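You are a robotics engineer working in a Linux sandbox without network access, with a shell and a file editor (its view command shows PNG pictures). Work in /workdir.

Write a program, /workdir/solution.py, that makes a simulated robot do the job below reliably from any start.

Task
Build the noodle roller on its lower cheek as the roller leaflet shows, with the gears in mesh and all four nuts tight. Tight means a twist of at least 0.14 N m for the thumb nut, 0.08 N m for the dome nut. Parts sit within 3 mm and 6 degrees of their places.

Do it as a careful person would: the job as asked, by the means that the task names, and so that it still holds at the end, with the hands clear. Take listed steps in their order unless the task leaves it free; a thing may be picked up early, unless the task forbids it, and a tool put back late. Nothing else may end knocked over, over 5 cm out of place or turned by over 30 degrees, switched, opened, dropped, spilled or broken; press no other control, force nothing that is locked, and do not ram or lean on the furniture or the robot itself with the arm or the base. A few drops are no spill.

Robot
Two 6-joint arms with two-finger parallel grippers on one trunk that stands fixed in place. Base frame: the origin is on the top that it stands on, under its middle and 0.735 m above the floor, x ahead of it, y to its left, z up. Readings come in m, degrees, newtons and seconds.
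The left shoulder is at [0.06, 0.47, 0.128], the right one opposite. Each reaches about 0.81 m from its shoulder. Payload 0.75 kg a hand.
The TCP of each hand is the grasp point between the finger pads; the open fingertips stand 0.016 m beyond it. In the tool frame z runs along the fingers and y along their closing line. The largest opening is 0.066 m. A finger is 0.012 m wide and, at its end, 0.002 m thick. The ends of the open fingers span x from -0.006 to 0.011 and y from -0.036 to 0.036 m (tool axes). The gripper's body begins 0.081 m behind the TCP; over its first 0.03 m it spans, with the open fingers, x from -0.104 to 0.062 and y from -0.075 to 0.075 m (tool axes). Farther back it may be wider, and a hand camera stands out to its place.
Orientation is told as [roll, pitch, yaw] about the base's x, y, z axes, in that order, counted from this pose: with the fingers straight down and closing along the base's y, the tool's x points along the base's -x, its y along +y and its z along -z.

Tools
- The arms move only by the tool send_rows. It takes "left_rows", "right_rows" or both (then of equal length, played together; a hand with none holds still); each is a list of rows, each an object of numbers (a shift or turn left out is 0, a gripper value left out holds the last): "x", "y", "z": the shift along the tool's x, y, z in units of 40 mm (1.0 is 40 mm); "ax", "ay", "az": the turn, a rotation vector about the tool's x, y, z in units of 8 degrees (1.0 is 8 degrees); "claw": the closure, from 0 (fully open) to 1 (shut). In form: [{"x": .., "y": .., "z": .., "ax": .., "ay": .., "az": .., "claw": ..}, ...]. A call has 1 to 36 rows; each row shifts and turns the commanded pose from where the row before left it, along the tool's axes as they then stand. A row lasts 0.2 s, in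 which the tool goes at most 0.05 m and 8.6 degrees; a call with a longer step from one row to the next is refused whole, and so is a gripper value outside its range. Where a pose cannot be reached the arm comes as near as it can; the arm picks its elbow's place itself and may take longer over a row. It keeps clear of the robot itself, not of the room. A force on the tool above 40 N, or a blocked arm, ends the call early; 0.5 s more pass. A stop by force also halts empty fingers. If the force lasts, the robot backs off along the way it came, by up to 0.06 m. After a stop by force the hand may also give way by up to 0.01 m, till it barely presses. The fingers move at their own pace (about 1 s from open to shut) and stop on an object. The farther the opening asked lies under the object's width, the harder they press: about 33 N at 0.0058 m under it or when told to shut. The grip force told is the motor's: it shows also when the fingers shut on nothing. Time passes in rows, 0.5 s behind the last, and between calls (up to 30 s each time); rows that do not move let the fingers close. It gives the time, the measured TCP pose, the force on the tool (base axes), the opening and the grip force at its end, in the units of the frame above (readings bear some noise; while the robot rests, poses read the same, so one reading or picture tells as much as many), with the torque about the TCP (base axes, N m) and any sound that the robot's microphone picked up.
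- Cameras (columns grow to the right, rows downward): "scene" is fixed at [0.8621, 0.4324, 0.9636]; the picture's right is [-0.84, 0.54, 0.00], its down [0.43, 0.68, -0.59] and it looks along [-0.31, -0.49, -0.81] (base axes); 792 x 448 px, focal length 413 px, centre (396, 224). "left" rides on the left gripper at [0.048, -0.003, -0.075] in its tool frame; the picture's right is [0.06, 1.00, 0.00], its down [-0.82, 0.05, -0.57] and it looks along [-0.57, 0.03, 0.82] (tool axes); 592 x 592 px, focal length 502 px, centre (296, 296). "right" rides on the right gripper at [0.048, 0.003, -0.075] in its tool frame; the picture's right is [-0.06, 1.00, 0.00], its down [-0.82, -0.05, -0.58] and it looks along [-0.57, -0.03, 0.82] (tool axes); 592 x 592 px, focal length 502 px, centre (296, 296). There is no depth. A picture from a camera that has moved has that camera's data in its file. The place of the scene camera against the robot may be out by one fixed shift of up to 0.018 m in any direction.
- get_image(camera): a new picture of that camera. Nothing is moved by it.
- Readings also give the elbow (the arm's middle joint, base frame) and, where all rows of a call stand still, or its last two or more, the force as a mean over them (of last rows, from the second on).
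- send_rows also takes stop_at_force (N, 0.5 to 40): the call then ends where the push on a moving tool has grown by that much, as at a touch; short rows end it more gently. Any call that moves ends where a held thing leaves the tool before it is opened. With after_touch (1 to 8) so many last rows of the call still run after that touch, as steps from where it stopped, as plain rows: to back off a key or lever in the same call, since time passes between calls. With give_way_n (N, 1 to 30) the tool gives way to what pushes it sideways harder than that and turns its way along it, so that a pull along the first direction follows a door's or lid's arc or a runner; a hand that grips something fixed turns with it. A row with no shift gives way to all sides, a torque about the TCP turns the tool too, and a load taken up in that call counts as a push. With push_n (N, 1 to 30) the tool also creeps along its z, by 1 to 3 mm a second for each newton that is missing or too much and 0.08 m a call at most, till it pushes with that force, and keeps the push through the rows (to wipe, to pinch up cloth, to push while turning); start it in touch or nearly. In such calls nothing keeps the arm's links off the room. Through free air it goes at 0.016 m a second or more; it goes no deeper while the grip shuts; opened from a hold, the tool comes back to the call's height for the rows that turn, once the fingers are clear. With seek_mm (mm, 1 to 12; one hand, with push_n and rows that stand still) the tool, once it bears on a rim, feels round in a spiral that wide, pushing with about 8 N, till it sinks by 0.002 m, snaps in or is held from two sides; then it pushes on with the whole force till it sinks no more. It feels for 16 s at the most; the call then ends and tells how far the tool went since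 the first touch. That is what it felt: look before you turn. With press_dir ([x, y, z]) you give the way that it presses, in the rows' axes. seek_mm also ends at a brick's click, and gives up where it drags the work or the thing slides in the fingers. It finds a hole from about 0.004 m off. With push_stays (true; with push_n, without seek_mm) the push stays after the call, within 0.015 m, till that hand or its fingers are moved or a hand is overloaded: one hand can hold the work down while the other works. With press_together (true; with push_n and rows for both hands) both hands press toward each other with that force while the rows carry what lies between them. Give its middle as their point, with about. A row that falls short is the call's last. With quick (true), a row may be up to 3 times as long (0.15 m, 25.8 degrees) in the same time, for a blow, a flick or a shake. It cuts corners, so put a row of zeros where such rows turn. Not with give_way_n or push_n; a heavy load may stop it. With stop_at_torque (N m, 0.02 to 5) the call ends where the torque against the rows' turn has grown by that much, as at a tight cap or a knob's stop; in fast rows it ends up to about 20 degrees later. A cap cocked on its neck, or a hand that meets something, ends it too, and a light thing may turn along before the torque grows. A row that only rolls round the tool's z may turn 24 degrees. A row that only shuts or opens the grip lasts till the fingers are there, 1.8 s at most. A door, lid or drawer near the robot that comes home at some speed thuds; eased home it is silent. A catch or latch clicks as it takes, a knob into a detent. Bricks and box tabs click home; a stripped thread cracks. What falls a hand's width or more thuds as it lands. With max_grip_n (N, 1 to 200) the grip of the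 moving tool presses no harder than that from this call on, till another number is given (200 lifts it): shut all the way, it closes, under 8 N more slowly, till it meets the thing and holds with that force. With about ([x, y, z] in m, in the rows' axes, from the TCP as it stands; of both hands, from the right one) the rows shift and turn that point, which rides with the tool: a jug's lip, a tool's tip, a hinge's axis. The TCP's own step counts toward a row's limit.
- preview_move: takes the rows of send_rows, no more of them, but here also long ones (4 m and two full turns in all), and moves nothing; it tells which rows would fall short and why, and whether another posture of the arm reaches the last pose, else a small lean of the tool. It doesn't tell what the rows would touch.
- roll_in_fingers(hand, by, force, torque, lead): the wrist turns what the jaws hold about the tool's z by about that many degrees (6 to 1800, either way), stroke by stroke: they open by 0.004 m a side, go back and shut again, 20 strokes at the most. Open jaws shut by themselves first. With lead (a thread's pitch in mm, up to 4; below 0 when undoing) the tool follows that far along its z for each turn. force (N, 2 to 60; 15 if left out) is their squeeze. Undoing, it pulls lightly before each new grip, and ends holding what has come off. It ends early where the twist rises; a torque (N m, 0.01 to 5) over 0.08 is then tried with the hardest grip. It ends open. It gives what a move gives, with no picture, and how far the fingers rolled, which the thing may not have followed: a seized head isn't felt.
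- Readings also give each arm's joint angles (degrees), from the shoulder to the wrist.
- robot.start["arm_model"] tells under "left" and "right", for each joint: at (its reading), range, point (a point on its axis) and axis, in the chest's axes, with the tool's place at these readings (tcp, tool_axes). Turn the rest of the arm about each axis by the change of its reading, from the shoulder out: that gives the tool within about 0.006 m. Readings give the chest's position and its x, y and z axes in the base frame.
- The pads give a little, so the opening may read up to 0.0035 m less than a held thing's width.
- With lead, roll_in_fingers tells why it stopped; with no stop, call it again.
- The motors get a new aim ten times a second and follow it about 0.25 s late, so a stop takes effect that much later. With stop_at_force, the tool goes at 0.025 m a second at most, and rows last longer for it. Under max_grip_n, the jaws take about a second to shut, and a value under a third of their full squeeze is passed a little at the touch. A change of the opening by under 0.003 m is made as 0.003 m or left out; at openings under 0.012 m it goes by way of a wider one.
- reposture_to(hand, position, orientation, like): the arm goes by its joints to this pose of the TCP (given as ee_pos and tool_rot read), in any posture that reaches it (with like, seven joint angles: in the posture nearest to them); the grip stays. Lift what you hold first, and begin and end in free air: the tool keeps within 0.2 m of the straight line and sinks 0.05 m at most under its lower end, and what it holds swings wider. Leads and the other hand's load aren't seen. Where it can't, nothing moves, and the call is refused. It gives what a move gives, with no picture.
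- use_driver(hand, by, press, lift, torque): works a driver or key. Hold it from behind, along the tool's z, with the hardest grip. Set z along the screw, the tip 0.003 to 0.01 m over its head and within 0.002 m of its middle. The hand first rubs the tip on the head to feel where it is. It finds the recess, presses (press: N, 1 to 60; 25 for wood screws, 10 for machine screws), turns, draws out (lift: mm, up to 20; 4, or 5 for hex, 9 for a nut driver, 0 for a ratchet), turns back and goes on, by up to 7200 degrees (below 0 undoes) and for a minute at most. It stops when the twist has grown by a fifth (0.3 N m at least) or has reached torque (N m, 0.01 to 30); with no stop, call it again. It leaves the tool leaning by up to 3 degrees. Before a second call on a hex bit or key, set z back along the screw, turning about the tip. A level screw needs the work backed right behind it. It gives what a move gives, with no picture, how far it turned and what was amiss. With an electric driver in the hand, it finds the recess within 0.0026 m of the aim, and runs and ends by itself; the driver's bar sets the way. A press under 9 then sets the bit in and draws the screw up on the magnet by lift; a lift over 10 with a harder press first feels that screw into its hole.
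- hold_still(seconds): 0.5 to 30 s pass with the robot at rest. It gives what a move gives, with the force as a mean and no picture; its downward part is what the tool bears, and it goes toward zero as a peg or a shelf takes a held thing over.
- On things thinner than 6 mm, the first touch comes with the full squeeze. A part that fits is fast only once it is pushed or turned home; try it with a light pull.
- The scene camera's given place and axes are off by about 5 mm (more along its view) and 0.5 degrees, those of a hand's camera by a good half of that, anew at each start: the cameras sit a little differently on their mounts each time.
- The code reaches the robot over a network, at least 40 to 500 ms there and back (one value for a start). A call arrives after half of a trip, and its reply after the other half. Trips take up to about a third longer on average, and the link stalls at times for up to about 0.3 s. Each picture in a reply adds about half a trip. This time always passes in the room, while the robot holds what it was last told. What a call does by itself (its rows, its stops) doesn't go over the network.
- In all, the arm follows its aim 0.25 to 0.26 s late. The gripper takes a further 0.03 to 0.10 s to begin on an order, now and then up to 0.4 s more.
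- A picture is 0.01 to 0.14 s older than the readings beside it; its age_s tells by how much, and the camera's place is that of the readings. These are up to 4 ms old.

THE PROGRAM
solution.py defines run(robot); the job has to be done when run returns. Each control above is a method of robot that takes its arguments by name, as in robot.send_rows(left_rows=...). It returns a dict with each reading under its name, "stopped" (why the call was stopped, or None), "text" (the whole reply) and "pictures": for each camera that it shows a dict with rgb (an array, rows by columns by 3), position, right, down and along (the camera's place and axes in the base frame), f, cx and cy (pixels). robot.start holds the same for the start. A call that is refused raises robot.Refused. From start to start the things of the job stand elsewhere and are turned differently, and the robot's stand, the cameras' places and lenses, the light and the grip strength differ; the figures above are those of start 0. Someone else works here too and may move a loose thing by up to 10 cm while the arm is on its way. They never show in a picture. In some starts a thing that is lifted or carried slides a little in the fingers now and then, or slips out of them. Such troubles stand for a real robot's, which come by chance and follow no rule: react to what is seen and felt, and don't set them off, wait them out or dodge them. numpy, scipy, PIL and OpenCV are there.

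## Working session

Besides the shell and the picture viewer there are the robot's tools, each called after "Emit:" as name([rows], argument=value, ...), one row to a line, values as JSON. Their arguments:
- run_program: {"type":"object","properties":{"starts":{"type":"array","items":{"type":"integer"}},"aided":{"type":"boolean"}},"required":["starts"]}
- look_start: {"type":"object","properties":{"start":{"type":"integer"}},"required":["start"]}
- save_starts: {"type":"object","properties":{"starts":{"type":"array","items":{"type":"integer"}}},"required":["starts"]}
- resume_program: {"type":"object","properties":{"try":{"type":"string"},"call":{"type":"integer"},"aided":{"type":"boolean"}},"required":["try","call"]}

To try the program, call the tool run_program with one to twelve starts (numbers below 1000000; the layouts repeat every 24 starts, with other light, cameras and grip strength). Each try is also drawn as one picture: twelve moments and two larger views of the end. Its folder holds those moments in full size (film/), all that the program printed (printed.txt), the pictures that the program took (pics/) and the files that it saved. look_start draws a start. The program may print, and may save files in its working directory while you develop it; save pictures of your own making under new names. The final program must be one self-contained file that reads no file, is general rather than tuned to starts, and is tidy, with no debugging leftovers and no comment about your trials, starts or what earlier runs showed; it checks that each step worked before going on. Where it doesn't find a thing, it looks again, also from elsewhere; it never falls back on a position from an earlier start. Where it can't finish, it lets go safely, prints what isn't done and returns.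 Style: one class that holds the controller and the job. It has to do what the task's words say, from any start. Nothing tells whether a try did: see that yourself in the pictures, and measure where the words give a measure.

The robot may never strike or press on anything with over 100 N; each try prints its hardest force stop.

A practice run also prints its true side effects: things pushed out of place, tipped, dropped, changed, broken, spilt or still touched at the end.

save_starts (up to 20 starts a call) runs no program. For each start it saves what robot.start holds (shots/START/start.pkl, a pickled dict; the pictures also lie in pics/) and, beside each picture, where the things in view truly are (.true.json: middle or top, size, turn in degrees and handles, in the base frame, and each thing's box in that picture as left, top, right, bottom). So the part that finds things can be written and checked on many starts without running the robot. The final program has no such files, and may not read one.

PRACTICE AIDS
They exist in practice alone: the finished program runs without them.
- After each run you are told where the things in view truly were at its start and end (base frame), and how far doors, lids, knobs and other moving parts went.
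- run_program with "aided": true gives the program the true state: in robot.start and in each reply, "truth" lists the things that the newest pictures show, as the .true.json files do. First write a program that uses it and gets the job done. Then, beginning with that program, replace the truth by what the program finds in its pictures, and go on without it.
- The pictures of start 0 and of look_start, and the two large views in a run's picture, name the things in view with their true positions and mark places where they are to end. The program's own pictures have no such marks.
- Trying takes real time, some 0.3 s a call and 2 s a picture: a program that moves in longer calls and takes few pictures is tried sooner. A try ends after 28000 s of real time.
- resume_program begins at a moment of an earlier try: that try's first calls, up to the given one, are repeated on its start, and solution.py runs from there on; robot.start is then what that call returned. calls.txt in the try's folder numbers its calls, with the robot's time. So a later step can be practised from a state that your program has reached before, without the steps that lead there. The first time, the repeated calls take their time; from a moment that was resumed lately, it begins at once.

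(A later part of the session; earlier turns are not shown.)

View /workdir/tmp/a.jpg

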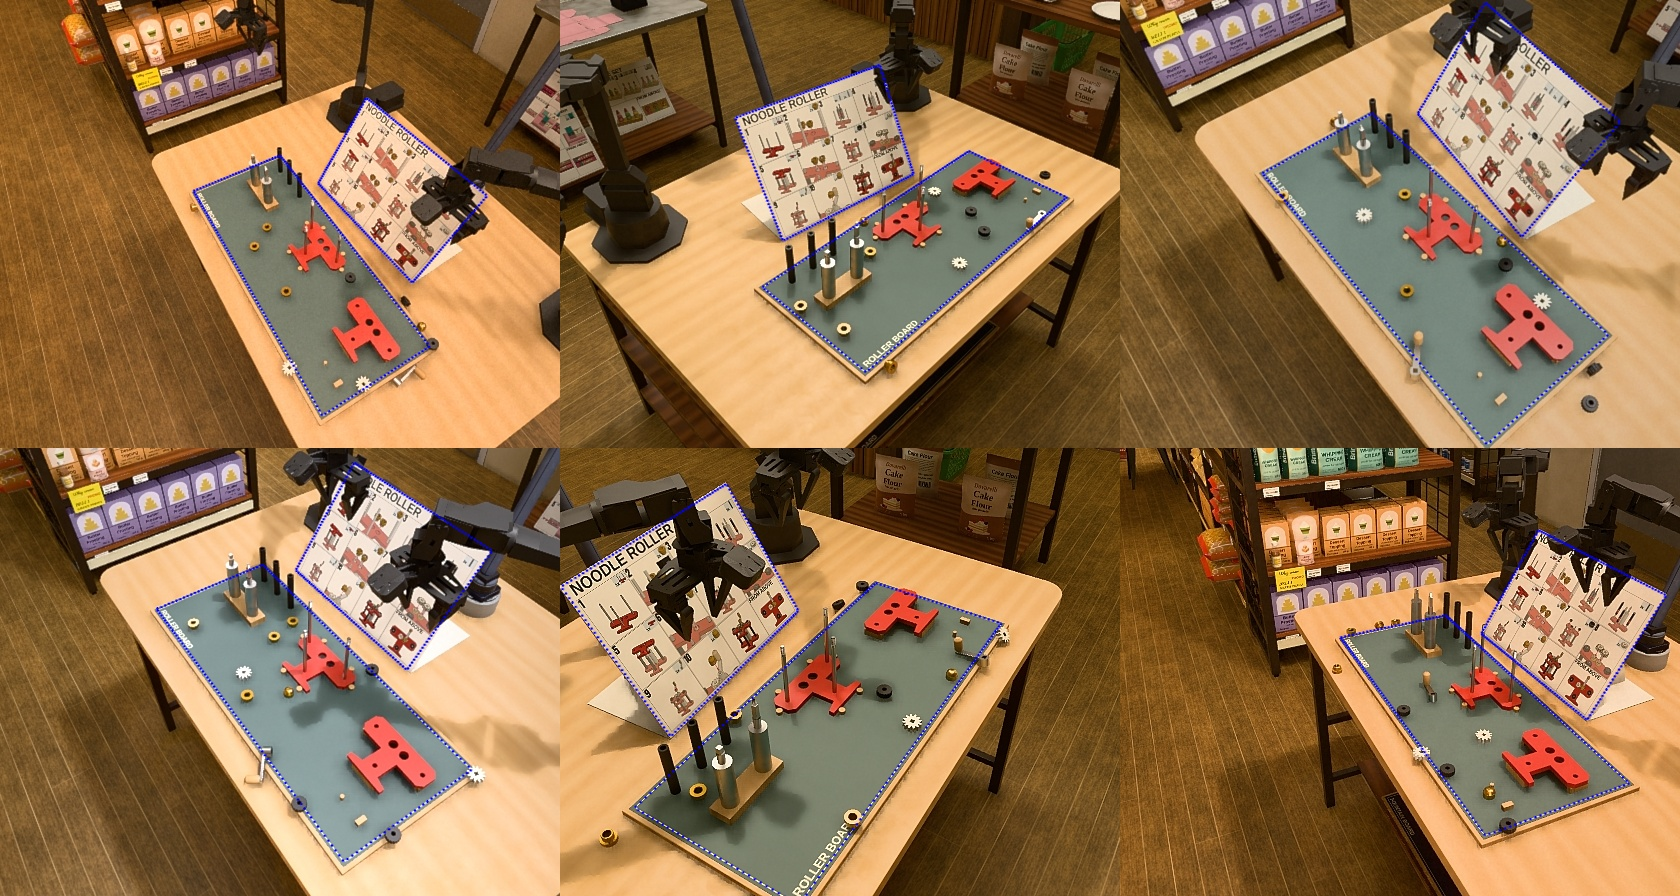

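```bash
cd /workdir; ls -la . src dev runs
```

```text
.:
total 48
drwxr-xr-x  9 agent agent 4096 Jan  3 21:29 .
drwxr-xr-x 22 root  root  4096 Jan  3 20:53 ..
drwxr-xr-x  2 agent agent 4096 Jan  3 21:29 dev
drwxr-xr-x  2 agent agent 4096 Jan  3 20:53 pics
drwxr-xr-x 12 agent agent 4096 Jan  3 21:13 runs
drwxr-xr-x 26 agent agent 4096 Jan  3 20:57 shots
-rw-r--r--  1 agent agent 6876 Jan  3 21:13 solution.py
drwxr-xr-x  2 agent agent 4096 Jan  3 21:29 src
drwxr-xr-x  3 agent agent 4096 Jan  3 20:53 start0
drwxr-xr-x  2 agent agent 4096 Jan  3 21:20 tmp

dev:
total 40
drwxr-xr-x 2 agent agent 4096 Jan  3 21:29 .
drwxr-xr-x 9 agent agent 4096 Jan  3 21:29 ..
-rw-r--r-- 1 agent agent 4957 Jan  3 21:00 base0.py
-rw-r--r-- 1 agent agent 5348 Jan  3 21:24 cal0.py
-rw-r--r-- 1 agent agent 2319 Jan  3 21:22 cal1.py
-rw-r--r-- 1 agent agent 1090 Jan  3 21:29 lib.py
-rwxr-xr-x 1 agent agent  833 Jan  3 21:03 mont.py
-rw-r--r-- 1 agent agent  637 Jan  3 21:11 u.py

runs:
total 48
drwxr-xr-x 12 agent agent 4096 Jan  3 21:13 .
drwxr-xr-x  9 agent agent 4096 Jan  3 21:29 ..
drwxr-xr-x  3 agent agent 4096 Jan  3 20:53 002_start1
drwxr-xr-x  4 agent agent 4096 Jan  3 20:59 004_start0
drwxr-xr-x  4 agent agent 4096 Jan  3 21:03 005_start0
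drwxr-xr-x  4 agent agent 4096 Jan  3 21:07 006_start2
drwxr-xr-x  4 agent agent 4096 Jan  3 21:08 006_start3
drwxr-xr-x  4 agent agent 4096 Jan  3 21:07 006_start4
drwxr-xr-x  4 agent agent 4096 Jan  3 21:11 007_start2
drwxr-xr-x  4 agent agent 4096 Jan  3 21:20 008_start2
drwxr-xr-x  4 agent agent 4096 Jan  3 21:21 008_start3
drwxr-xr-x  4 agent agent 4096 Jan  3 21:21 008_start4

src:
total 44
drwxr-xr-x 2 agent agent  4096 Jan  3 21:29 .
drwxr-xr-x 9 agent agent  4096 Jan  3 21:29 ..
-rw-r--r-- 1 agent agent  8625 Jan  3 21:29 a_geometry.py
-rw-r--r-- 1 agent agent  6477 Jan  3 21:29 b_shapes.py
-rw-r--r-- 1 agent agent 12907 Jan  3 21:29 c_vision.py
```

```bash
cd /workdir; cat src/a_geometry.py src/b_shapes.py
```

```text
"""Builds the noodle roller with two tilted hands, by fitting part models to the hand cameras' pictures.

Poses are 4x4 matrices in metres, angles are degrees. The working frame is the roller board's: its origin
is on the table under the middle of the lower cheek's bush holes, and x points to the cheek's foot.
"""
from types import SimpleNamespace as Record

import cv2
import numpy as np
from scipy.optimize import least_squares
from scipy.spatial.transform import Rotation

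MM = 1e-3
HANDS = ("left", "right")
SIDE = {"left": -1, "right": 1}


# ---------------------------------------------------------------- frames

def shift(x=0.0, y=0.0, z=0.0):
    x, y, z = np.broadcast_arrays(x, y, z)
    pose = np.tile(np.eye(4), x.shape + (1, 1))
    pose[..., 0, 3], pose[..., 1, 3], pose[..., 2, 3] = x, y, z
    return pose


def spin(axis, degrees):
    angle = np.radians(degrees)
    i, j = {"x": (1, 2), "y": (2, 0), "z": (0, 1)}[axis]
    pose = np.zeros(np.shape(angle) + (4, 4)) + np.eye(4)
    pose[..., i, i] = pose[..., j, j] = np.cos(angle)
    pose[..., j, i], pose[..., i, j] = np.sin(angle), -np.sin(angle)
    return pose


def frame(axes, origin):
    pose = np.eye(4)
    pose[:3, :3], pose[:3, 3] = axes, origin
    return pose


def inverse(pose):
    return np.linalg.inv(pose)


def placed(pose, points):
    return np.asarray(points) @ pose[:3, :3].T + pose[:3, 3]


def twist(change):
    """The pose that a rotation vector (radians) and a shift make."""
    return frame(cv2.Rodrigues(np.array(change[:3], float))[0], change[3:])


def untwist(pose):
    return np.r_[Rotation.from_matrix(pose[:3, :3]).as_rotvec(), pose[:3, 3]]


def norm(vectors):
    return np.sqrt((np.asarray(vectors) ** 2).sum(-1))


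def unit(vectors):
    return vectors / np.maximum(norm(vectors), 1e-12)[..., None]


def gap(a, b):
    """Distance and angle between two poses."""
    change = untwist(inverse(a) @ b)
    return norm(change[3:]), np.degrees(norm(change[:3]))


def heading(vector):
    return np.degrees(np.arctan2(vector[..., 1], vector[..., 0]))


def yaw_of(pose):
    return heading(pose[..., :3, 0])


def tilt_of(pose):
    return np.degrees(np.arccos(np.clip(pose[..., 2, 2], -1, 1)))


def wrapped(angle, period=360.0):
    return (angle + period / 2) % period - period / 2


def leaning(azimuth, lean):
    """Fingers down, swung out toward the azimuth; with a positive lean the camera is on the upper side."""
    return spin("z", azimuth) @ spin("y", 180.0 - np.asarray(lean)) @ spin("z", 180.0)


def grid(*ranges):
    return [values.ravel() for values in np.meshgrid(*ranges, indexing="ij")]


# ---------------------------------------------------------------- the arm

UPPER_ARM, FOREARM, HAND_LENGTH, ELBOW_CROOK = 0.30587, 0.3, 0.19975, 11.226
JOINT_LOW = np.array([-110, -70, 27, -125, 16, -171])
JOINT_HIGH = np.array([110, 67, 160, 125, 122, 171])
DEAD_BAND = np.array([0.18, 0.68, 0.5, 0.15, 0.12, 0.3])
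LEAST_MOTION = np.array([0.025, 0.025, 0.035, 0.1, 0.07, 0.2])
FULL_OPENING = 0.0662
FINGERTIP = np.array([2.8, 0, 16.8]) * MM


def forward(arm, joints):
    """Tool pose in the base frame for six joint angles."""
    q = np.moveaxis(np.asarray(joints, float), -1, 0)
    side = SIDE[arm.hand]
    elbow = shift(*arm.shoulder) @ spin("z", side * q[0]) @ spin("y", q[1] + ELBOW_CROOK) @ shift(z=UPPER_ARM)
    wrist = elbow @ spin("y", q[2] - ELBOW_CROOK) @ shift(z=FOREARM)
    return wrist @ spin("z", side * q[3]) @ spin("y", q[4]) @ spin("z", side * q[5]) @ shift(z=HAND_LENGTH)


def backward(arm, pose):
    """Joint angles for tool poses in the base frame; out of reach, the elbow comes out straight."""
    side = SIDE[arm.hand]
    wrist = pose[..., :3, 3] - HAND_LENGTH * pose[..., :3, 2] - arm.shoulder
    bend = np.arccos(np.clip((norm(wrist) ** 2 - UPPER_ARM ** 2 - FOREARM ** 2) / (2 * UPPER_ARM * FOREARM), -1, 1))
    lift = np.arctan2(norm(wrist[..., :2]), wrist[..., 2])
    lift = np.degrees(lift - np.arctan2(FOREARM * np.sin(bend), UPPER_ARM + FOREARM * np.cos(bend)))
    swing, bend = heading(wrist), np.degrees(bend)
    rest = np.swapaxes(spin("z", swing) @ spin("y", lift + bend), -1, -2) @ pose
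    roll = np.degrees(np.arctan2(rest[..., 2, 1], -rest[..., 2, 0]))
    return np.stack([side * swing, lift - ELBOW_CROOK, bend + ELBOW_CROOK, side * heading(rest[..., :3, 2]),
                     tilt_of(rest), side * roll], -1)


def joint_margin(joints):
    return np.minimum(joints - JOINT_LOW, JOINT_HIGH - joints).min(-1)


def box_points(low, high, spacing=11):
    """Points over the faces of a box; all in mm."""
    ranges = [np.linspace(a, b, 2 + int((b - a) / spacing)) for a, b in zip(low, high)]
    points = np.stack(grid(*ranges), 1)
    return points[((points == low) | (points == high)).any(1)]


def finger_points():
    """Points over the finger on the +y side of shut jaws, in mm."""
    points = []
    for back in (0, 3, 6, 10, 15, 21, 28, 37, 48, 59, 69, 80):
        half = 5 + 0.22 * back + 0.0014 * back ** 2 if back < 75 else 20
        for x in np.linspace(-half, half, 3 + int(half / 7)):
            points += [(2.8 + x, y, 16.8 - back) for y in (0, min(1 + 0.44 * back, 23))]
    return np.array(points)


FINGER = finger_points() * MM
HAND_BODY = np.vstack([
    box_points((-16, -75, -101), (19, 75, -76)),
    box_points((19, -35, -106), (35, 35, -95)),
    box_points((-26, -30, -215), (26, 30, -101), 15),
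    box_points((-68, -17, -135), (-26, 17, -108), 14),
    placed(shift(-85, 0, -105) @ spin("y", 25), box_points((-20, -27, -13), (20, 27, 13))),
    placed(shift(52.5, 0, -84) @ spin("y", -35), box_points((-8, -11, -8), (8, 11, 8))),
]) * MM
HAND_MARGIN = np.r_[np.tile(np.clip(0.05 * (FINGERTIP[2] - FINGER[:, 2]), 0, 3 * MM), 2), [4 * MM] * len(HAND_BODY)]


def hand_points(opening):
    finger = FINGER + (0, opening / 2, 0)
    return np.vstack([finger, finger * (1, -1, 1), HAND_BODY])


# ---------------------------------------------------------------- solids

def block(low, high):
    """A box between two corners given in mm."""
    low, high = np.array(low) * MM, np.array(high) * MM
    return Record(pose=shift(*(low + high) / 2), half=(high - low) / 2, round=False)


def drum(radius, bottom, top, x=0, y=0):
    """An upright cylinder given in mm."""
    return Record(pose=shift(x * MM, y * MM, (bottom + top) * MM / 2),
                  half=np.array([radius, radius, (top - bottom) / 2]) * MM, round=True)


def solids_at(pose, solids):
    return [Record(pose=pose @ solid.pose, half=solid.half, round=solid.round) for solid in solids]


def distances(points, solid):
    local = np.abs((points - solid.pose[:3, 3]) @ solid.pose[:3, :3])
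    if solid.round:
        beyond = np.stack([np.hypot(local[..., 0], local[..., 1]), local[..., 2]], -1) - solid.half[1:]
    else:
        beyond = local - solid.half
    return norm(np.maximum(beyond, 0)) + np.minimum(beyond.max(-1), 0)


def clearance(points, margins, solids, enough=0.015):
    """The least room that balls round the points have to the table and the solids."""
    room = min(enough, (points[:, 2] - margins).min())
    if not solids:
        return room
    poses = np.array([solid.pose for solid in solids])
    extent = (np.abs(poses[:, :3, :3]) @ np.array([solid.half for solid in solids])[..., None])[..., 0]
    extent += enough + np.max(margins)
    near = ((poses[:, :3, 3] + extent > points.min(0)) & (poses[:, :3, 3] - extent < points.max(0))).all(1)
    for index in np.flatnonzero(near):
        room = min(room, (distances(points, solids[index]) - margins).min())
    return room


def hidden(points, eye, solids, skin=0.3 * MM):
    """Which points the solids hide from the eye."""
    if not solids or not len(points):
        return np.zeros(len(points), bool)
    poses = np.array([solid.pose for solid in solids])
    half = np.array([solid.half for solid in solids])[:, None] - skin
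    rounded = np.array([solid.round for solid in solids])[:, None]
    start = (points - poses[:, None, :3, 3]) @ poses[:, :3, :3]
    ray = (eye - points) @ poses[:, :3, :3] + 1e-12
    first, second = (-half - start) / ray, (half - start) / ray
    enter, leave = np.minimum(first, second).max(-1), np.maximum(first, second).min(-1)
    a = (ray[..., :2] ** 2).sum(-1)
    b = (ray[..., :2] * start[..., :2]).sum(-1)
    root = np.sqrt(np.maximum(b * b - a * ((start[..., :2] ** 2).sum(-1) - half[..., 0] ** 2), 0))
    enter = np.where(rounded, np.maximum(enter, (-b - root) / a), enter)
    leave = np.where(rounded, np.minimum(leave, (root - b) / a), leave)
    return (np.minimum(leave, 1) > np.maximum(enter, 0)).any(0)


# ---------------------------------------------------------------- the kit (mm)

def circle(radius, x=0, y=0, count=40):
    angle = np.linspace(0, 2 * np.pi, count, endpoint=False)
    return np.c_[x + radius * np.cos(angle), y + radius * np.sin(angle)]


def rectangle(x0, x1, y0, y1):
    return np.array([(x0, y0), (x1, y0), (x1, y1), (x0, y1)], float)


def square(side):
    return rectangle(-side / 2, side / 2, -side / 2, side / 2)


def edge(a, b, face, other_face, sharp, spacing):
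    """Samples of an edge: place, direction, both faces' normals, whether it is a crease, length."""
    length = norm(b - a)
    count = max(1, round(length / spacing))
    return [np.r_[(a + (b - a) * (k + 0.5) / count) * MM, unit(b - a), face, other_face, sharp, length * MM / count]
            for k in range(count)]


def loft(levels, spacing=1.6, ends=(True, True)):
    """Edges of a body through anticlockwise outlines, each given with its height."""
    rings = [np.c_[outline, np.full(len(outline), height)] for outline, height in levels]
    walls = [unit(np.cross(np.roll(low + high, -1, 0) - low - high, high - low)) for low, high in zip(rings, rings[1:])]
    up = np.tile([0.0, 0, 1], (len(rings[0]), 1))
    faces = [-up] + walls + [up]
    samples = []
    for k, ring in enumerate(rings):
        wanted = ends[0] if k == 0 else ends[1] or k < len(walls)
        for i, corner in enumerate(ring):
            if wanted:
                below, above = faces[k][i], faces[k + 1][i]
                samples += edge(corner, ring[(i + 1) % len(ring)], below, above, below @ above < 0.5, spacing)
            if k < len(walls):
                before, after = walls[k][i - 1], walls[k][i]
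                samples += edge(corner, rings[k + 1][i], before, after, before @ after < 0.1, spacing)
    return samples


def prism(outline, bottom, top, **options):
    return loft([(outline, bottom), (outline, top)], **options)


def mouth(outline, height, facing, spacing=1.6):
    """Edges of a hole's rim in a face that looks up (1) or down (-1)."""
    ring, face = np.c_[outline, np.full(len(outline), height)][::-1], (0, 0, facing)
    return [sample for a, b in zip(ring, np.roll(ring, -1, 0)) for sample in edge(a, b, face, face, True, spacing)]


def gear_outline():
    tooth = [(11.4, -9.5), (14.4, -6.6), (16.7, -2.4), (16.7, 2.4), (14.4, 6.6), (11.4, 9.5)]
    return np.array([(radius * np.cos(angle), radius * np.sin(angle)) for middle in np.arange(TOOTH_PHASE, 360, 30)
                     for radius, offset in tooth for angle in [np.radians(middle + offset)]])


def shape(edges, solids, **traits):
    corners = np.vstack([solid.pose[:3, 3] + sign * solid.half for solid in solids for sign in (-1, 1)])
    return Record(edges=np.array(edges), solids=solids, middle=(corners.min(0) + corners.max(0)) / 2, **traits)


def roller_shape(square_top, thread_top=None):
    edges = (prism(circle(14), 12, 96, spacing=3) + prism(circle(6, count=24), 96, 122)
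             + prism(square(8.2), 122, square_top))
    solids = [drum(6, 0, 12), drum(14, 12, 96), drum(6, 96, 122), block((-4.1, -4.1, 122), (4.1, 4.1, square_top))]
    if thread_top:
        edges += loft([(circle(3, count=16), square_top), (circle(3, count=16), thread_top - 1),
                       (circle(2, count=16), thread_top)], ends=(False, True))
        solids.append(drum(3, square_top, thread_top))
    return shape(edges, solids)


TOOTH_PHASE = 0.0
BOARD_TOP = 12 * MM
RODS = [(0, 64), (0, -64), (56, 0)]
AXLES = [(0, 14.4), (0, -14.4)]
ROD_TOP = 132
CHEEK_SIDE = [(86, 46), (76, 46), (70, 21), (24, 21), (24, 72), (14, 82), (-14, 82), (-24, 72)]
CHEEK_OUTLINE = np.array(CHEEK_SIDE + [(x, -y) for x, y in CHEEK_SIDE[::-1]], float)
CHEEK_SOLIDS = [block((-24, -72, 0), (24, 72, 10)), block((-14, -82, 0), (14, 82, 10)),
                block((24, -21, 0), (76, 21, 10)), block((76, -46, 0), (86, 46, 10))]
CHEEK_EDGES = prism(CHEEK_OUTLINE, 0, 10, spacing=2.5, ends=(False, True))

SHAPES = {
    "lower cheek": shape(CHEEK_EDGES, CHEEK_SOLIDS + [drum(4, 10, ROD_TOP, *rod) for rod in RODS]),
    "upper cheek": shape(CHEEK_EDGES, CHEEK_SOLIDS),
    "bush": shape(
        prism(circle(12.5), 9, 16) + loft([(circle(7.6), 0), (circle(8.5), 1), (circle(8.5), 9)])
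        + mouth(circle(6.5, count=24), 15, 1) + mouth(circle(6.5, count=24), 0, -1),
        [drum(12.5, 9, 16), drum(8.5, 0.7, 9)]),
    "thumb nut": shape(
        prism(circle(13.2), 3, 15) + prism(circle(8, count=24), 0, 3)
        + mouth(circle(4.2, count=16), 15, 1) + mouth(circle(4.2, count=16), 0, -1),
        [drum(13.2, 3, 15), drum(8, 0, 3)]),
    "dome nut": shape(
        loft([(circle(radius), height) for radius, height in ((10, 0), (10, 10), (8.8, 13), (6.3, 16), (2.5, 17.8))])
        + mouth(circle(3.2, count=16), 0, -1),
        [drum(10, 0, 10), drum(6, 10, 16)]),
    "gear": shape(
        prism(gear_outline(), 0, 10) + mouth(square(8.8), 10, 1) + mouth(square(8.8), 0, -1),
        [drum(15, 0, 10)]),
    "crank": shape(
        prism(circle(9), 0, 15) + prism(rectangle(7, 57, -6, 6), 11, 15)
        + loft([(circle(radius, 56), height) for radius, height in ((4, 15), (8, 20), (8, 41), (4, 46))])
        + mouth(square(8.8), 15, 1) + mouth(square(8.8), 0, -1),
        [drum(9, 0, 15), block((7, -6, 11), (57, 6, 15)), drum(8, 20, 41, 56), drum(4, 15, 46, 56)]),
    "sleeve": shape(
        prism(circle(8, count=32), 0, 99, spacing=3) + mouth(circle(4.6, count=16), 99, 1)
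        + mouth(circle(4.6, count=16), 0, -1), [drum(8, 0, 99)]),
    "short roller": roller_shape(134),
    "long roller": roller_shape(148, 159),
    "leaflet": shape(
        mouth(rectangle(-297, 0, -210, 210), 0, 1, spacing=8), [block((-297, -210, -4), (0, 210, 0))]),
}
BOARD_LINE = np.array(mouth(rectangle(-65.2, 235.2, -365, 365), 12, 1, spacing=5))
BOARD = block((-80, -380, 0), (250, 380, 12))
FIXTURES = [BOARD, block((45, -315, 12), (85, -185, 26)), drum(4, 12, 25, 165, 275), block((155, 320, 12), (175, 330, 25)),
            block((0, 190, 12), (125, 202, 26)), block((0, 328, 12), (125, 340, 26)),
            *[drum(5.5, 12, 21, x, side * y) for x, y in ((91.5, 30), (-30, 50), (0, 88)) for side in (-1, 1)]]
KIT_PLACES = [("lower cheek", (0, 0, 12)), ("upper cheek", (30, 264.5, 26)), ("long roller", (65, -210.5, 14)),
              ("short roller", (65, -290.5, 14)), ("sleeve", (-30, -191, 12)), ("sleeve", (-30, -251, 12)),
              ("sleeve", (-30, -311, 12))]
LEAFLET_SLOPE = 62.0
```

```bash
cd /workdir; cat src/c_vision.py; cat dev/lib.py; cat dev/mont.py
```

```text
# ---------------------------------------------------------------- pictures

def picture_pose(picture):
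    axes = Rotation.from_matrix(np.array([picture["right"], picture["down"], picture["along"]]).T)
    return frame(axes.as_matrix(), picture["position"])


def make_view(picture, pose):
    rgb = np.ascontiguousarray(picture["rgb"], np.uint8)
    return Record(rgb=rgb, pose=pose, focal=picture["f"], centre=np.array([picture["cx"], picture["cy"]]) - 0.5,
                  free=np.ones(rgb.shape[:2], np.uint8))


def project(view, points):
    local = (points - view.pose[:3, 3]) @ view.pose[:3, :3]
    return local[..., :2] / np.maximum(local[..., 2:], 5 * MM) * view.focal + view.centre


def sample(image, pixels, method=cv2.INTER_LINEAR):
    """The image's values at pixel places of any shape; zero outside of it."""
    if not pixels.size:
        return np.zeros(pixels.shape[:-1] + image.shape[2:], image.dtype)
    table = np.clip(pixels, -9, 9999).astype(np.float32).reshape(-1, pixels.shape[-2], 2)
    return cv2.remap(image, table, None, method).reshape(pixels.shape[:-1] + image.shape[2:])


def in_sight(view, points, blockers=()):
    seen = sample(view.free, project(view, points), cv2.INTER_NEAREST) > 0
    seen[seen] = ~hidden(points[seen], view.pose[:3, 3], blockers)
    return seen


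def mask_fingers(view, mount, opening):
    camera = Record(pose=mount, focal=view.focal, centre=view.centre)
    finger = FINGER + (0, opening / 2, 0)
    for side in (-1, 1):
        for low, high in ((-0.035, 1), (-0.055, -0.03)):
            piece = finger[(finger[:, 2] > low) & (finger[:, 2] < high)] * (1, side, 1)
            cv2.fillConvexPoly(view.free, cv2.convexHull(project(camera, piece).round().astype(np.int32)), 0)
    view.free = cv2.erode(view.free, np.ones((11, 11)), borderValue=0)


def blurred(image, sigma):
    return cv2.GaussianBlur(image.astype(np.float32), (0, 0), sigma)


def tones(view, sigma=0.8):
    """Colours on a scale on which an edge is about as strong in the shade as in the light."""
    return np.log(blurred(view.rgb, sigma) + 20)


def redness(view):
    red, green, blue = cv2.split(blurred(view.rgb, 0.8))
    return np.clip((red - 2 * green + blue) / (red + 30), 0, 0.3) / 0.3


def white_line(view):
    """How much brighter than the mat around it each pixel is."""
    image = blurred(view.rgb, 0.8)
    red, green, blue = cv2.split(cv2.morphologyEx(image, cv2.MORPH_OPEN, np.ones((9, 9))))
    return blurred(np.log((image[..., 2] + 20) / (blue + 20)) * ((red < 1.1 * green) & (blue > 0.7 * green)), 1.2)


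def outline_in(view, edges, pose, blockers=(), rim_only=False):
    """Those edge samples of a model that show in a view, with their pixels and outward normals."""
    sight = placed(inverse(pose), view.pose[:3, 3]) - edges[:, :3]
    first, second = (sight * edges[:, 6:9]).sum(1) > 0, (sight * edges[:, 9:12]).sum(1) > 0
    rim = first != second
    shown = np.flatnonzero(rim if rim_only else rim | (first & (edges[:, 12] > 0)))
    shown = shown[in_sight(view, placed(pose, edges[shown, :3]), blockers)]
    edges = edges[shown]
    pixels = project(view, placed(pose, edges[:, :3]))
    along = project(view, placed(pose, edges[:, :3] + edges[:, 3:6] * edges[:, 13:])) - pixels
    normals = unit(along[:, ::-1] * (1, -1))
    outward = project(view, placed(pose, edges[:, :3] + (edges[:, 6:9] + edges[:, 9:12]) * MM)) - pixels
    normals[(normals * outward).sum(1) < 0] *= -1
    return Record(points=edges[:, :3], pixels=pixels, normals=normals, lengths=norm(along), rim=rim[shown])


def snap(image, outline, reach, ridge=False):
    """For each sample, how far along its normal the nearest strong edge (or ridge) lies, and its strength."""
    steps = np.arange(-reach - 1, reach + 1.1, 0.5)
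    profile = sample(image, outline.pixels[:, None] + outline.normals[:, None] * steps[:, None], cv2.INTER_CUBIC)
    response = profile[:, 1:-1] if ridge else profile[:, :-2] - profile[:, 2:]
    if response.ndim == 3:
        response = norm(response)
    before, here, after = response[:, :-2], response[:, 1:-1], response[:, 2:]
    peaks = np.maximum(here, 0) * ((here >= before) & (here > after))
    best = (np.sqrt(peaks) * np.exp(-(steps[2:-2] / reach) ** 2)).argmax(1)
    rows = np.arange(len(best))
    before, here, after = before[rows, best], here[rows, best], after[rows, best]
    fine = 0.25 * (before - after) / np.minimum(before - 2 * here + after, -1e-6)
    return steps[best + 2] + np.clip(fine, -0.25, 0.25), peaks[rows, best]


def fit_pose(pose, pivot, spread, measure, reaches):
    """Moves a pose so that its model meets measured edges; returns it with the information gained.

    spread: how far it may turn about (degrees) and move along (mm) the pivot frame's axes.
    measure(pose, reach) yields (view, outline, offsets, weights).
    """
    prior = np.diag(1 / np.r_[np.radians(spread[:3]), np.array(spread[3:]) * MM] ** 2)
    start, change, information = inverse(pivot) @ pose, np.zeros(6), np.zeros((6, 6))
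    for reach in reaches:
        slopes, offsets, weights = [np.zeros((0, 6))], [[]], [[]]
        for view, outline, offset, weight in measure(pose, reach):
            points = placed(pose, outline.points)
            local = (points - view.pose[:3, 3]) @ view.pose[:3, :3]
            pull = np.c_[outline.normals, -(outline.normals * local[:, :2]).sum(1) / local[:, 2]]
            pull = (pull * view.focal / local[:, 2:]) @ view.pose[:3, :3].T @ pivot[:3, :3]
            slopes.append(np.c_[np.cross(placed(inverse(pivot), points) - change[3:], pull), pull])
            offsets.append(offset)
            weights.append(weight)
        slopes, offsets, weights = np.vstack(slopes), np.concatenate(offsets), np.concatenate(weights)
        step = np.zeros(6)
        for scale in reach * np.array([1, 0.5, 0.3, 0.25]):
            trust = weights / (1 + ((offsets - slopes @ step) / scale) ** 2) ** 2 / (0.5 * reach) ** 2
            information = slopes.T @ (slopes * trust[:, None])
            step = np.linalg.solve(information + prior, slopes.T @ (trust * offsets) - prior @ change)
        change += step
        pose = pivot @ twist(change) @ start
    return pose, information


def slide(image, outline, reach, step):
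    """The pixel shift at which the image falls off most across an outline, and the sum of that fall."""
    shifts = np.stack(grid(*[np.arange(-reach, reach + 1, step)] * 2), 1)[:, None]
    across = outline.normals * step
    fall = sample(image, outline.pixels - across + shifts) - sample(image, outline.pixels + across + shifts)
    best = fall.sum(1).argmax()
    return shifts[best, 0], fall[best].sum()


def locate_camera(view, cheeks, blockers, doubt):
    """The camera's pose by the board's white line and the cheeks, with its information in the camera's axes.

    doubt is how many degrees the view's pose may be off.
    """
    red, line, crisp = redness(view), white_line(view), np.ascontiguousarray(tones(view)[..., 0])
    cheek_edges = np.vstack([np.c_[placed(pose, CHEEK[:, :3]), (CHEEK[:, 3:12].reshape(-1, 3) @ pose[:3, :3].T)
                                   .reshape(-1, 9), CHEEK[:, 12:]] for pose in cheeks])
    board = np.eye(4)
    if doubt > 2:
        soft, wide = blurred(red, 3), Record(**{**vars(view), "free": np.ones_like(view.free)})
        for reach, step in ((120, 5), (20, 2)):
            trials = []
            for roll in (-7.5, -5, -2.5, 0, 2.5, 5, 7.5):
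                rolled = view.pose @ spin("z", roll) @ inverse(view.pose) @ board
                (right, down), score = slide(soft, outline_in(wide, cheek_edges, rolled), reach, step)
                aside = twist(np.r_[-down, right, 0, 0, 0, 0] / (1.06 * view.focal))
                trials.append((score, view.pose @ aside @ inverse(view.pose) @ rolled))
            board = max(trials, key=lambda trial: trial[0])[1]

    def measure(pose, reach):
        outline = outline_in(view, cheek_edges, pose, solids_at(pose, blockers), rim_only=reach < 10)
        offsets, strength = snap(red if reach > 3 else crisp, outline, reach)
        yield view, outline, offsets, np.clip(strength / 0.1, 0, 1) ** 2
        if reach < 10:
            outline = outline_in(view, BOARD_LINE, pose, solids_at(pose, blockers))
            offsets, strength = snap(line, outline, 4 * reach if reach > 5 else reach, ridge=True)
            yield view, outline, offsets, np.clip(strength / 0.15, 0, 1) ** 2 * (strength > 0.04)

    reaches = (14, 10, 10, 9, 9, 6, 5, 3, 2, 2) if doubt > 2 else (9, 9, 6, 5, 3, 2, 2)
    board, information = fit_pose(board, view.pose, [doubt] * 3 + [4 * doubt] * 3, measure, reaches)
    return inverse(board) @ view.pose, information


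CHEEK = SHAPES["upper cheek"].edges


def locate_mount(view, mount):
    """Where the camera truly sits on the hand, from the open fingertips in its picture."""
    samples = []
    for side in (-1, 1):
        near, far = (FINGERTIP / MM + (x, side * FULL_OPENING / MM / 2, 0) for x in (5.1, -5.1))
        for a, b, out in ((near, far, (0, -side, 0)), (far, far + (-4.6, side * 0.5, -20), (0, -side, 0)),
                          (near, near + FINGER_RIDGE * (1, side, 1), (1, 0, 0))):
            samples += edge(a, b, out, out, True, 0.6)
    samples = np.array(samples)
    camera = Record(pose=mount, focal=view.focal, centre=view.centre)
    darkness = -blurred(view.rgb[..., 1], 0.8) / 100

    def outline_at(pose):
        pixels = project(camera, placed(pose, samples[:, :3]))
        normals = unit(project(camera, placed(pose, samples[:, :3] + samples[:, 3:6] * MM)) - pixels)[:, ::-1] * (1, -1)
        outward = project(camera, placed(pose, samples[:, :3] + samples[:, 6:9] * MM)) - pixels
        return Record(points=samples[:, :3], pixels=pixels, normals=normals * np.sign((normals * outward).sum(1))[:, None])

    def measure(pose, reach):
        outline = outline_at(pose)
        offsets, strength = snap(darkness, outline, reach)
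        yield camera, outline, offsets, np.clip(strength / 0.1, 0, 1) ** 2

    (right, down), _ = slide(blurred(darkness, 4), outline_at(np.eye(4)), 54, 6)
    guess = shift(*mount[:3, :3] @ (right, down, 0) * 0.1 / view.focal)
    fingers, _ = fit_pose(guess, shift(*FINGERTIP), [0.01] * 3 + [5] * 3, measure, (20, 14, 8, 4, 2, 2))
    return inverse(fingers) @ mount


FINGER_RIDGE = np.array([2.6, 5.3, -12])


def plan_view(view, image, height, xs, ys):
    """The image as seen from above, on a level plane."""
    x, y = np.meshgrid(xs, ys, indexing="ij")
    return sample(image, project(view, np.stack([x, y, np.full_like(x, height)], -1)))


def find_board(view):
    """The board's pose in the frame of the scene camera's given pose, and how well it matches (0 to 1)."""
    cell = 4 * MM
    xs, ys = np.arange(0.05, 1.0, cell), np.arange(-0.72, 0.72, cell)
    red, green, blue = cv2.split(blurred(view.rgb, 0.8))
    mat = plan_view(view, np.clip((1.17 - red / (green + 1)) * 8, 0, 1) * (green > 35), BOARD_TOP, xs, ys)
    paint = plan_view(view, redness(view), 0.028, xs, ys)
    best = (-np.inf, None)
    for yaw in np.arange(-24, 24.1, 1.5):
        def drawn(*outlines):
            image = np.zeros((121, 221), np.float32)
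            for outline in outlines:
                cells = (outline - (85, 0)) @ spin("z", yaw)[:2, :2].T * MM / cell + (60, 110)
                cv2.fillPoly(image, [(cells[:, ::-1] * 8).round().astype(np.int32)], 1, shift=3)
            return image

        cheeks = drawn(*[CHEEK_OUTLINE + place[:2] for kind, place in KIT_PLACES if "cheek" in kind])
        score = (cv2.matchTemplate(paint, cheeks, cv2.TM_CCOEFF_NORMED)
                 + cv2.matchTemplate(mat, drawn(rectangle(-70, 240, -370, 370)) - cheeks, cv2.TM_CCOEFF_NORMED)) / 2
        row, column = np.unravel_index(score.argmax(), score.shape)
        if score[row, column] > best[0]:
            best = score[row, column], shift(xs[row + 60], ys[column + 110]) @ spin("z", yaw) @ shift(-85 * MM)
    return best[1], best[0]


def find_leaflet(view):
    """The pose of the leaflet that leans behind the board."""
    red, _, blue = cv2.split(blurred(view.rgb, 1))
    paper = blurred(np.clip(blue / (red + 1) - 0.55, 0, 0.25) * np.clip(blue / 60 - 1, 0, 1), 1.5)
    edges, best = SHAPES["leaflet"].edges, (-np.inf, None)
    inward = np.cross(edges[:, 3:6], (0, 0, 1)) * 5 * MM
    x, y = grid(np.arange(-0.22, -0.08, 3 * MM), np.arange(-0.12, 0.12, 4 * MM))
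    places = np.c_[x, y, 0 * x][:, None]
    for yaw in range(-20, 21):
        pose = spin("z", yaw) @ spin("y", LEAFLET_SLOPE)
        inside, outside = (sample(paper, project(view, placed(pose, edges[:, :3] + sign * inward) + places))
                           for sign in (1, -1))
        score = (inside - outside).sum(1)
        if score.max() > best[0]:
            best = score.max(), shift(*places[score.argmax(), 0]) @ pose
    return best[1], best[0]
import glob,pickle,json,sys,time,os
for _f in sorted(glob.glob('/workdir/src/*.py')): exec(compile(open(_f).read(),_f,'exec')) if not _f.endswith('_part.py') else None
np.set_printoptions(linewidth=200,suppress=True,precision=2)
def dots(im,px,col=(255,0,0),sc=1,o=(0,0),r=10):
    for u in px: cv2.circle(im,tuple((((u-o+.5)*sc-.5)*16).astype(int).tolist()),r,col,-1,16,4)
def mont(ims,cols,out='/workdir/tmp/a.jpg'):
    H=max(i.shape[0] for i in ims);W=max(i.shape[1] for i in ims);g=np.zeros((-(-len(ims)//cols)*H,cols*W,3),np.uint8)
    for k,i in enumerate(ims): g[k//cols*H:k//cols*H+i.shape[0],k%cols*W:k%cols*W+i.shape[1]]=i
    cv2.imwrite(out,g)
def label(im,t,y=12): cv2.putText(im,t,(2,y),0,.4,(0,0,0),3);cv2.putText(im,t,(2,y),0,.4,(0,255,255),1);return im
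def truth(s):
    th=json.load(open(f'/workdir/shots/{s%24}/pics/000_scene.true.json'))['things'];T={t['name']:t for t in th}
    uc=np.array(T['upper cheek']['centre']);d=uc-T['short roller']['centre'];B=spin('z',heading(d)-heading(np.array([-3.5,555])));o=uc-placed(B,[.061,.2645,0])
    return shift(o[0],o[1])@B,th
#!/usr/bin/env python3
import sys,cv2,numpy as np,os
# usage: mont.py out cols scale files...
out,cols,sc=sys.argv[1],int(sys.argv[2]),float(sys.argv[3])
ims=[]
for f in sys.argv[4:]:
    crop=None
    if '@' in f: f,crop=f.split('@'); crop=list(map(int,crop.split(',')))
    im=cv2.imread(f)
    if crop: im=im[crop[1]:crop[3],crop[0]:crop[2]]
    im=cv2.resize(im,None,fx=sc,fy=sc,interpolation=cv2.INTER_CUBIC if sc>1 else cv2.INTER_AREA)
    cv2.putText(im,os.path.basename(f)[:-4],(3,13),0,.45,(0,0,0),3);cv2.putText(im,os.path.basename(f)[:-4],(3,13),0,.45,(0,255,255),1)
    ims.append(im)
H=max(i.shape[0] for i in ims);W=max(i.shape[1] for i in ims)
rows=-(-len(ims)//cols);g=np.zeros((rows*H,cols*W,3),np.uint8)
for k,i in enumerate(ims): g[k//cols*H:k//cols*H+i.shape[0],k%cols*W:k%cols*W+i.shape[1]]=i
cv2.imwrite(out,g)
```

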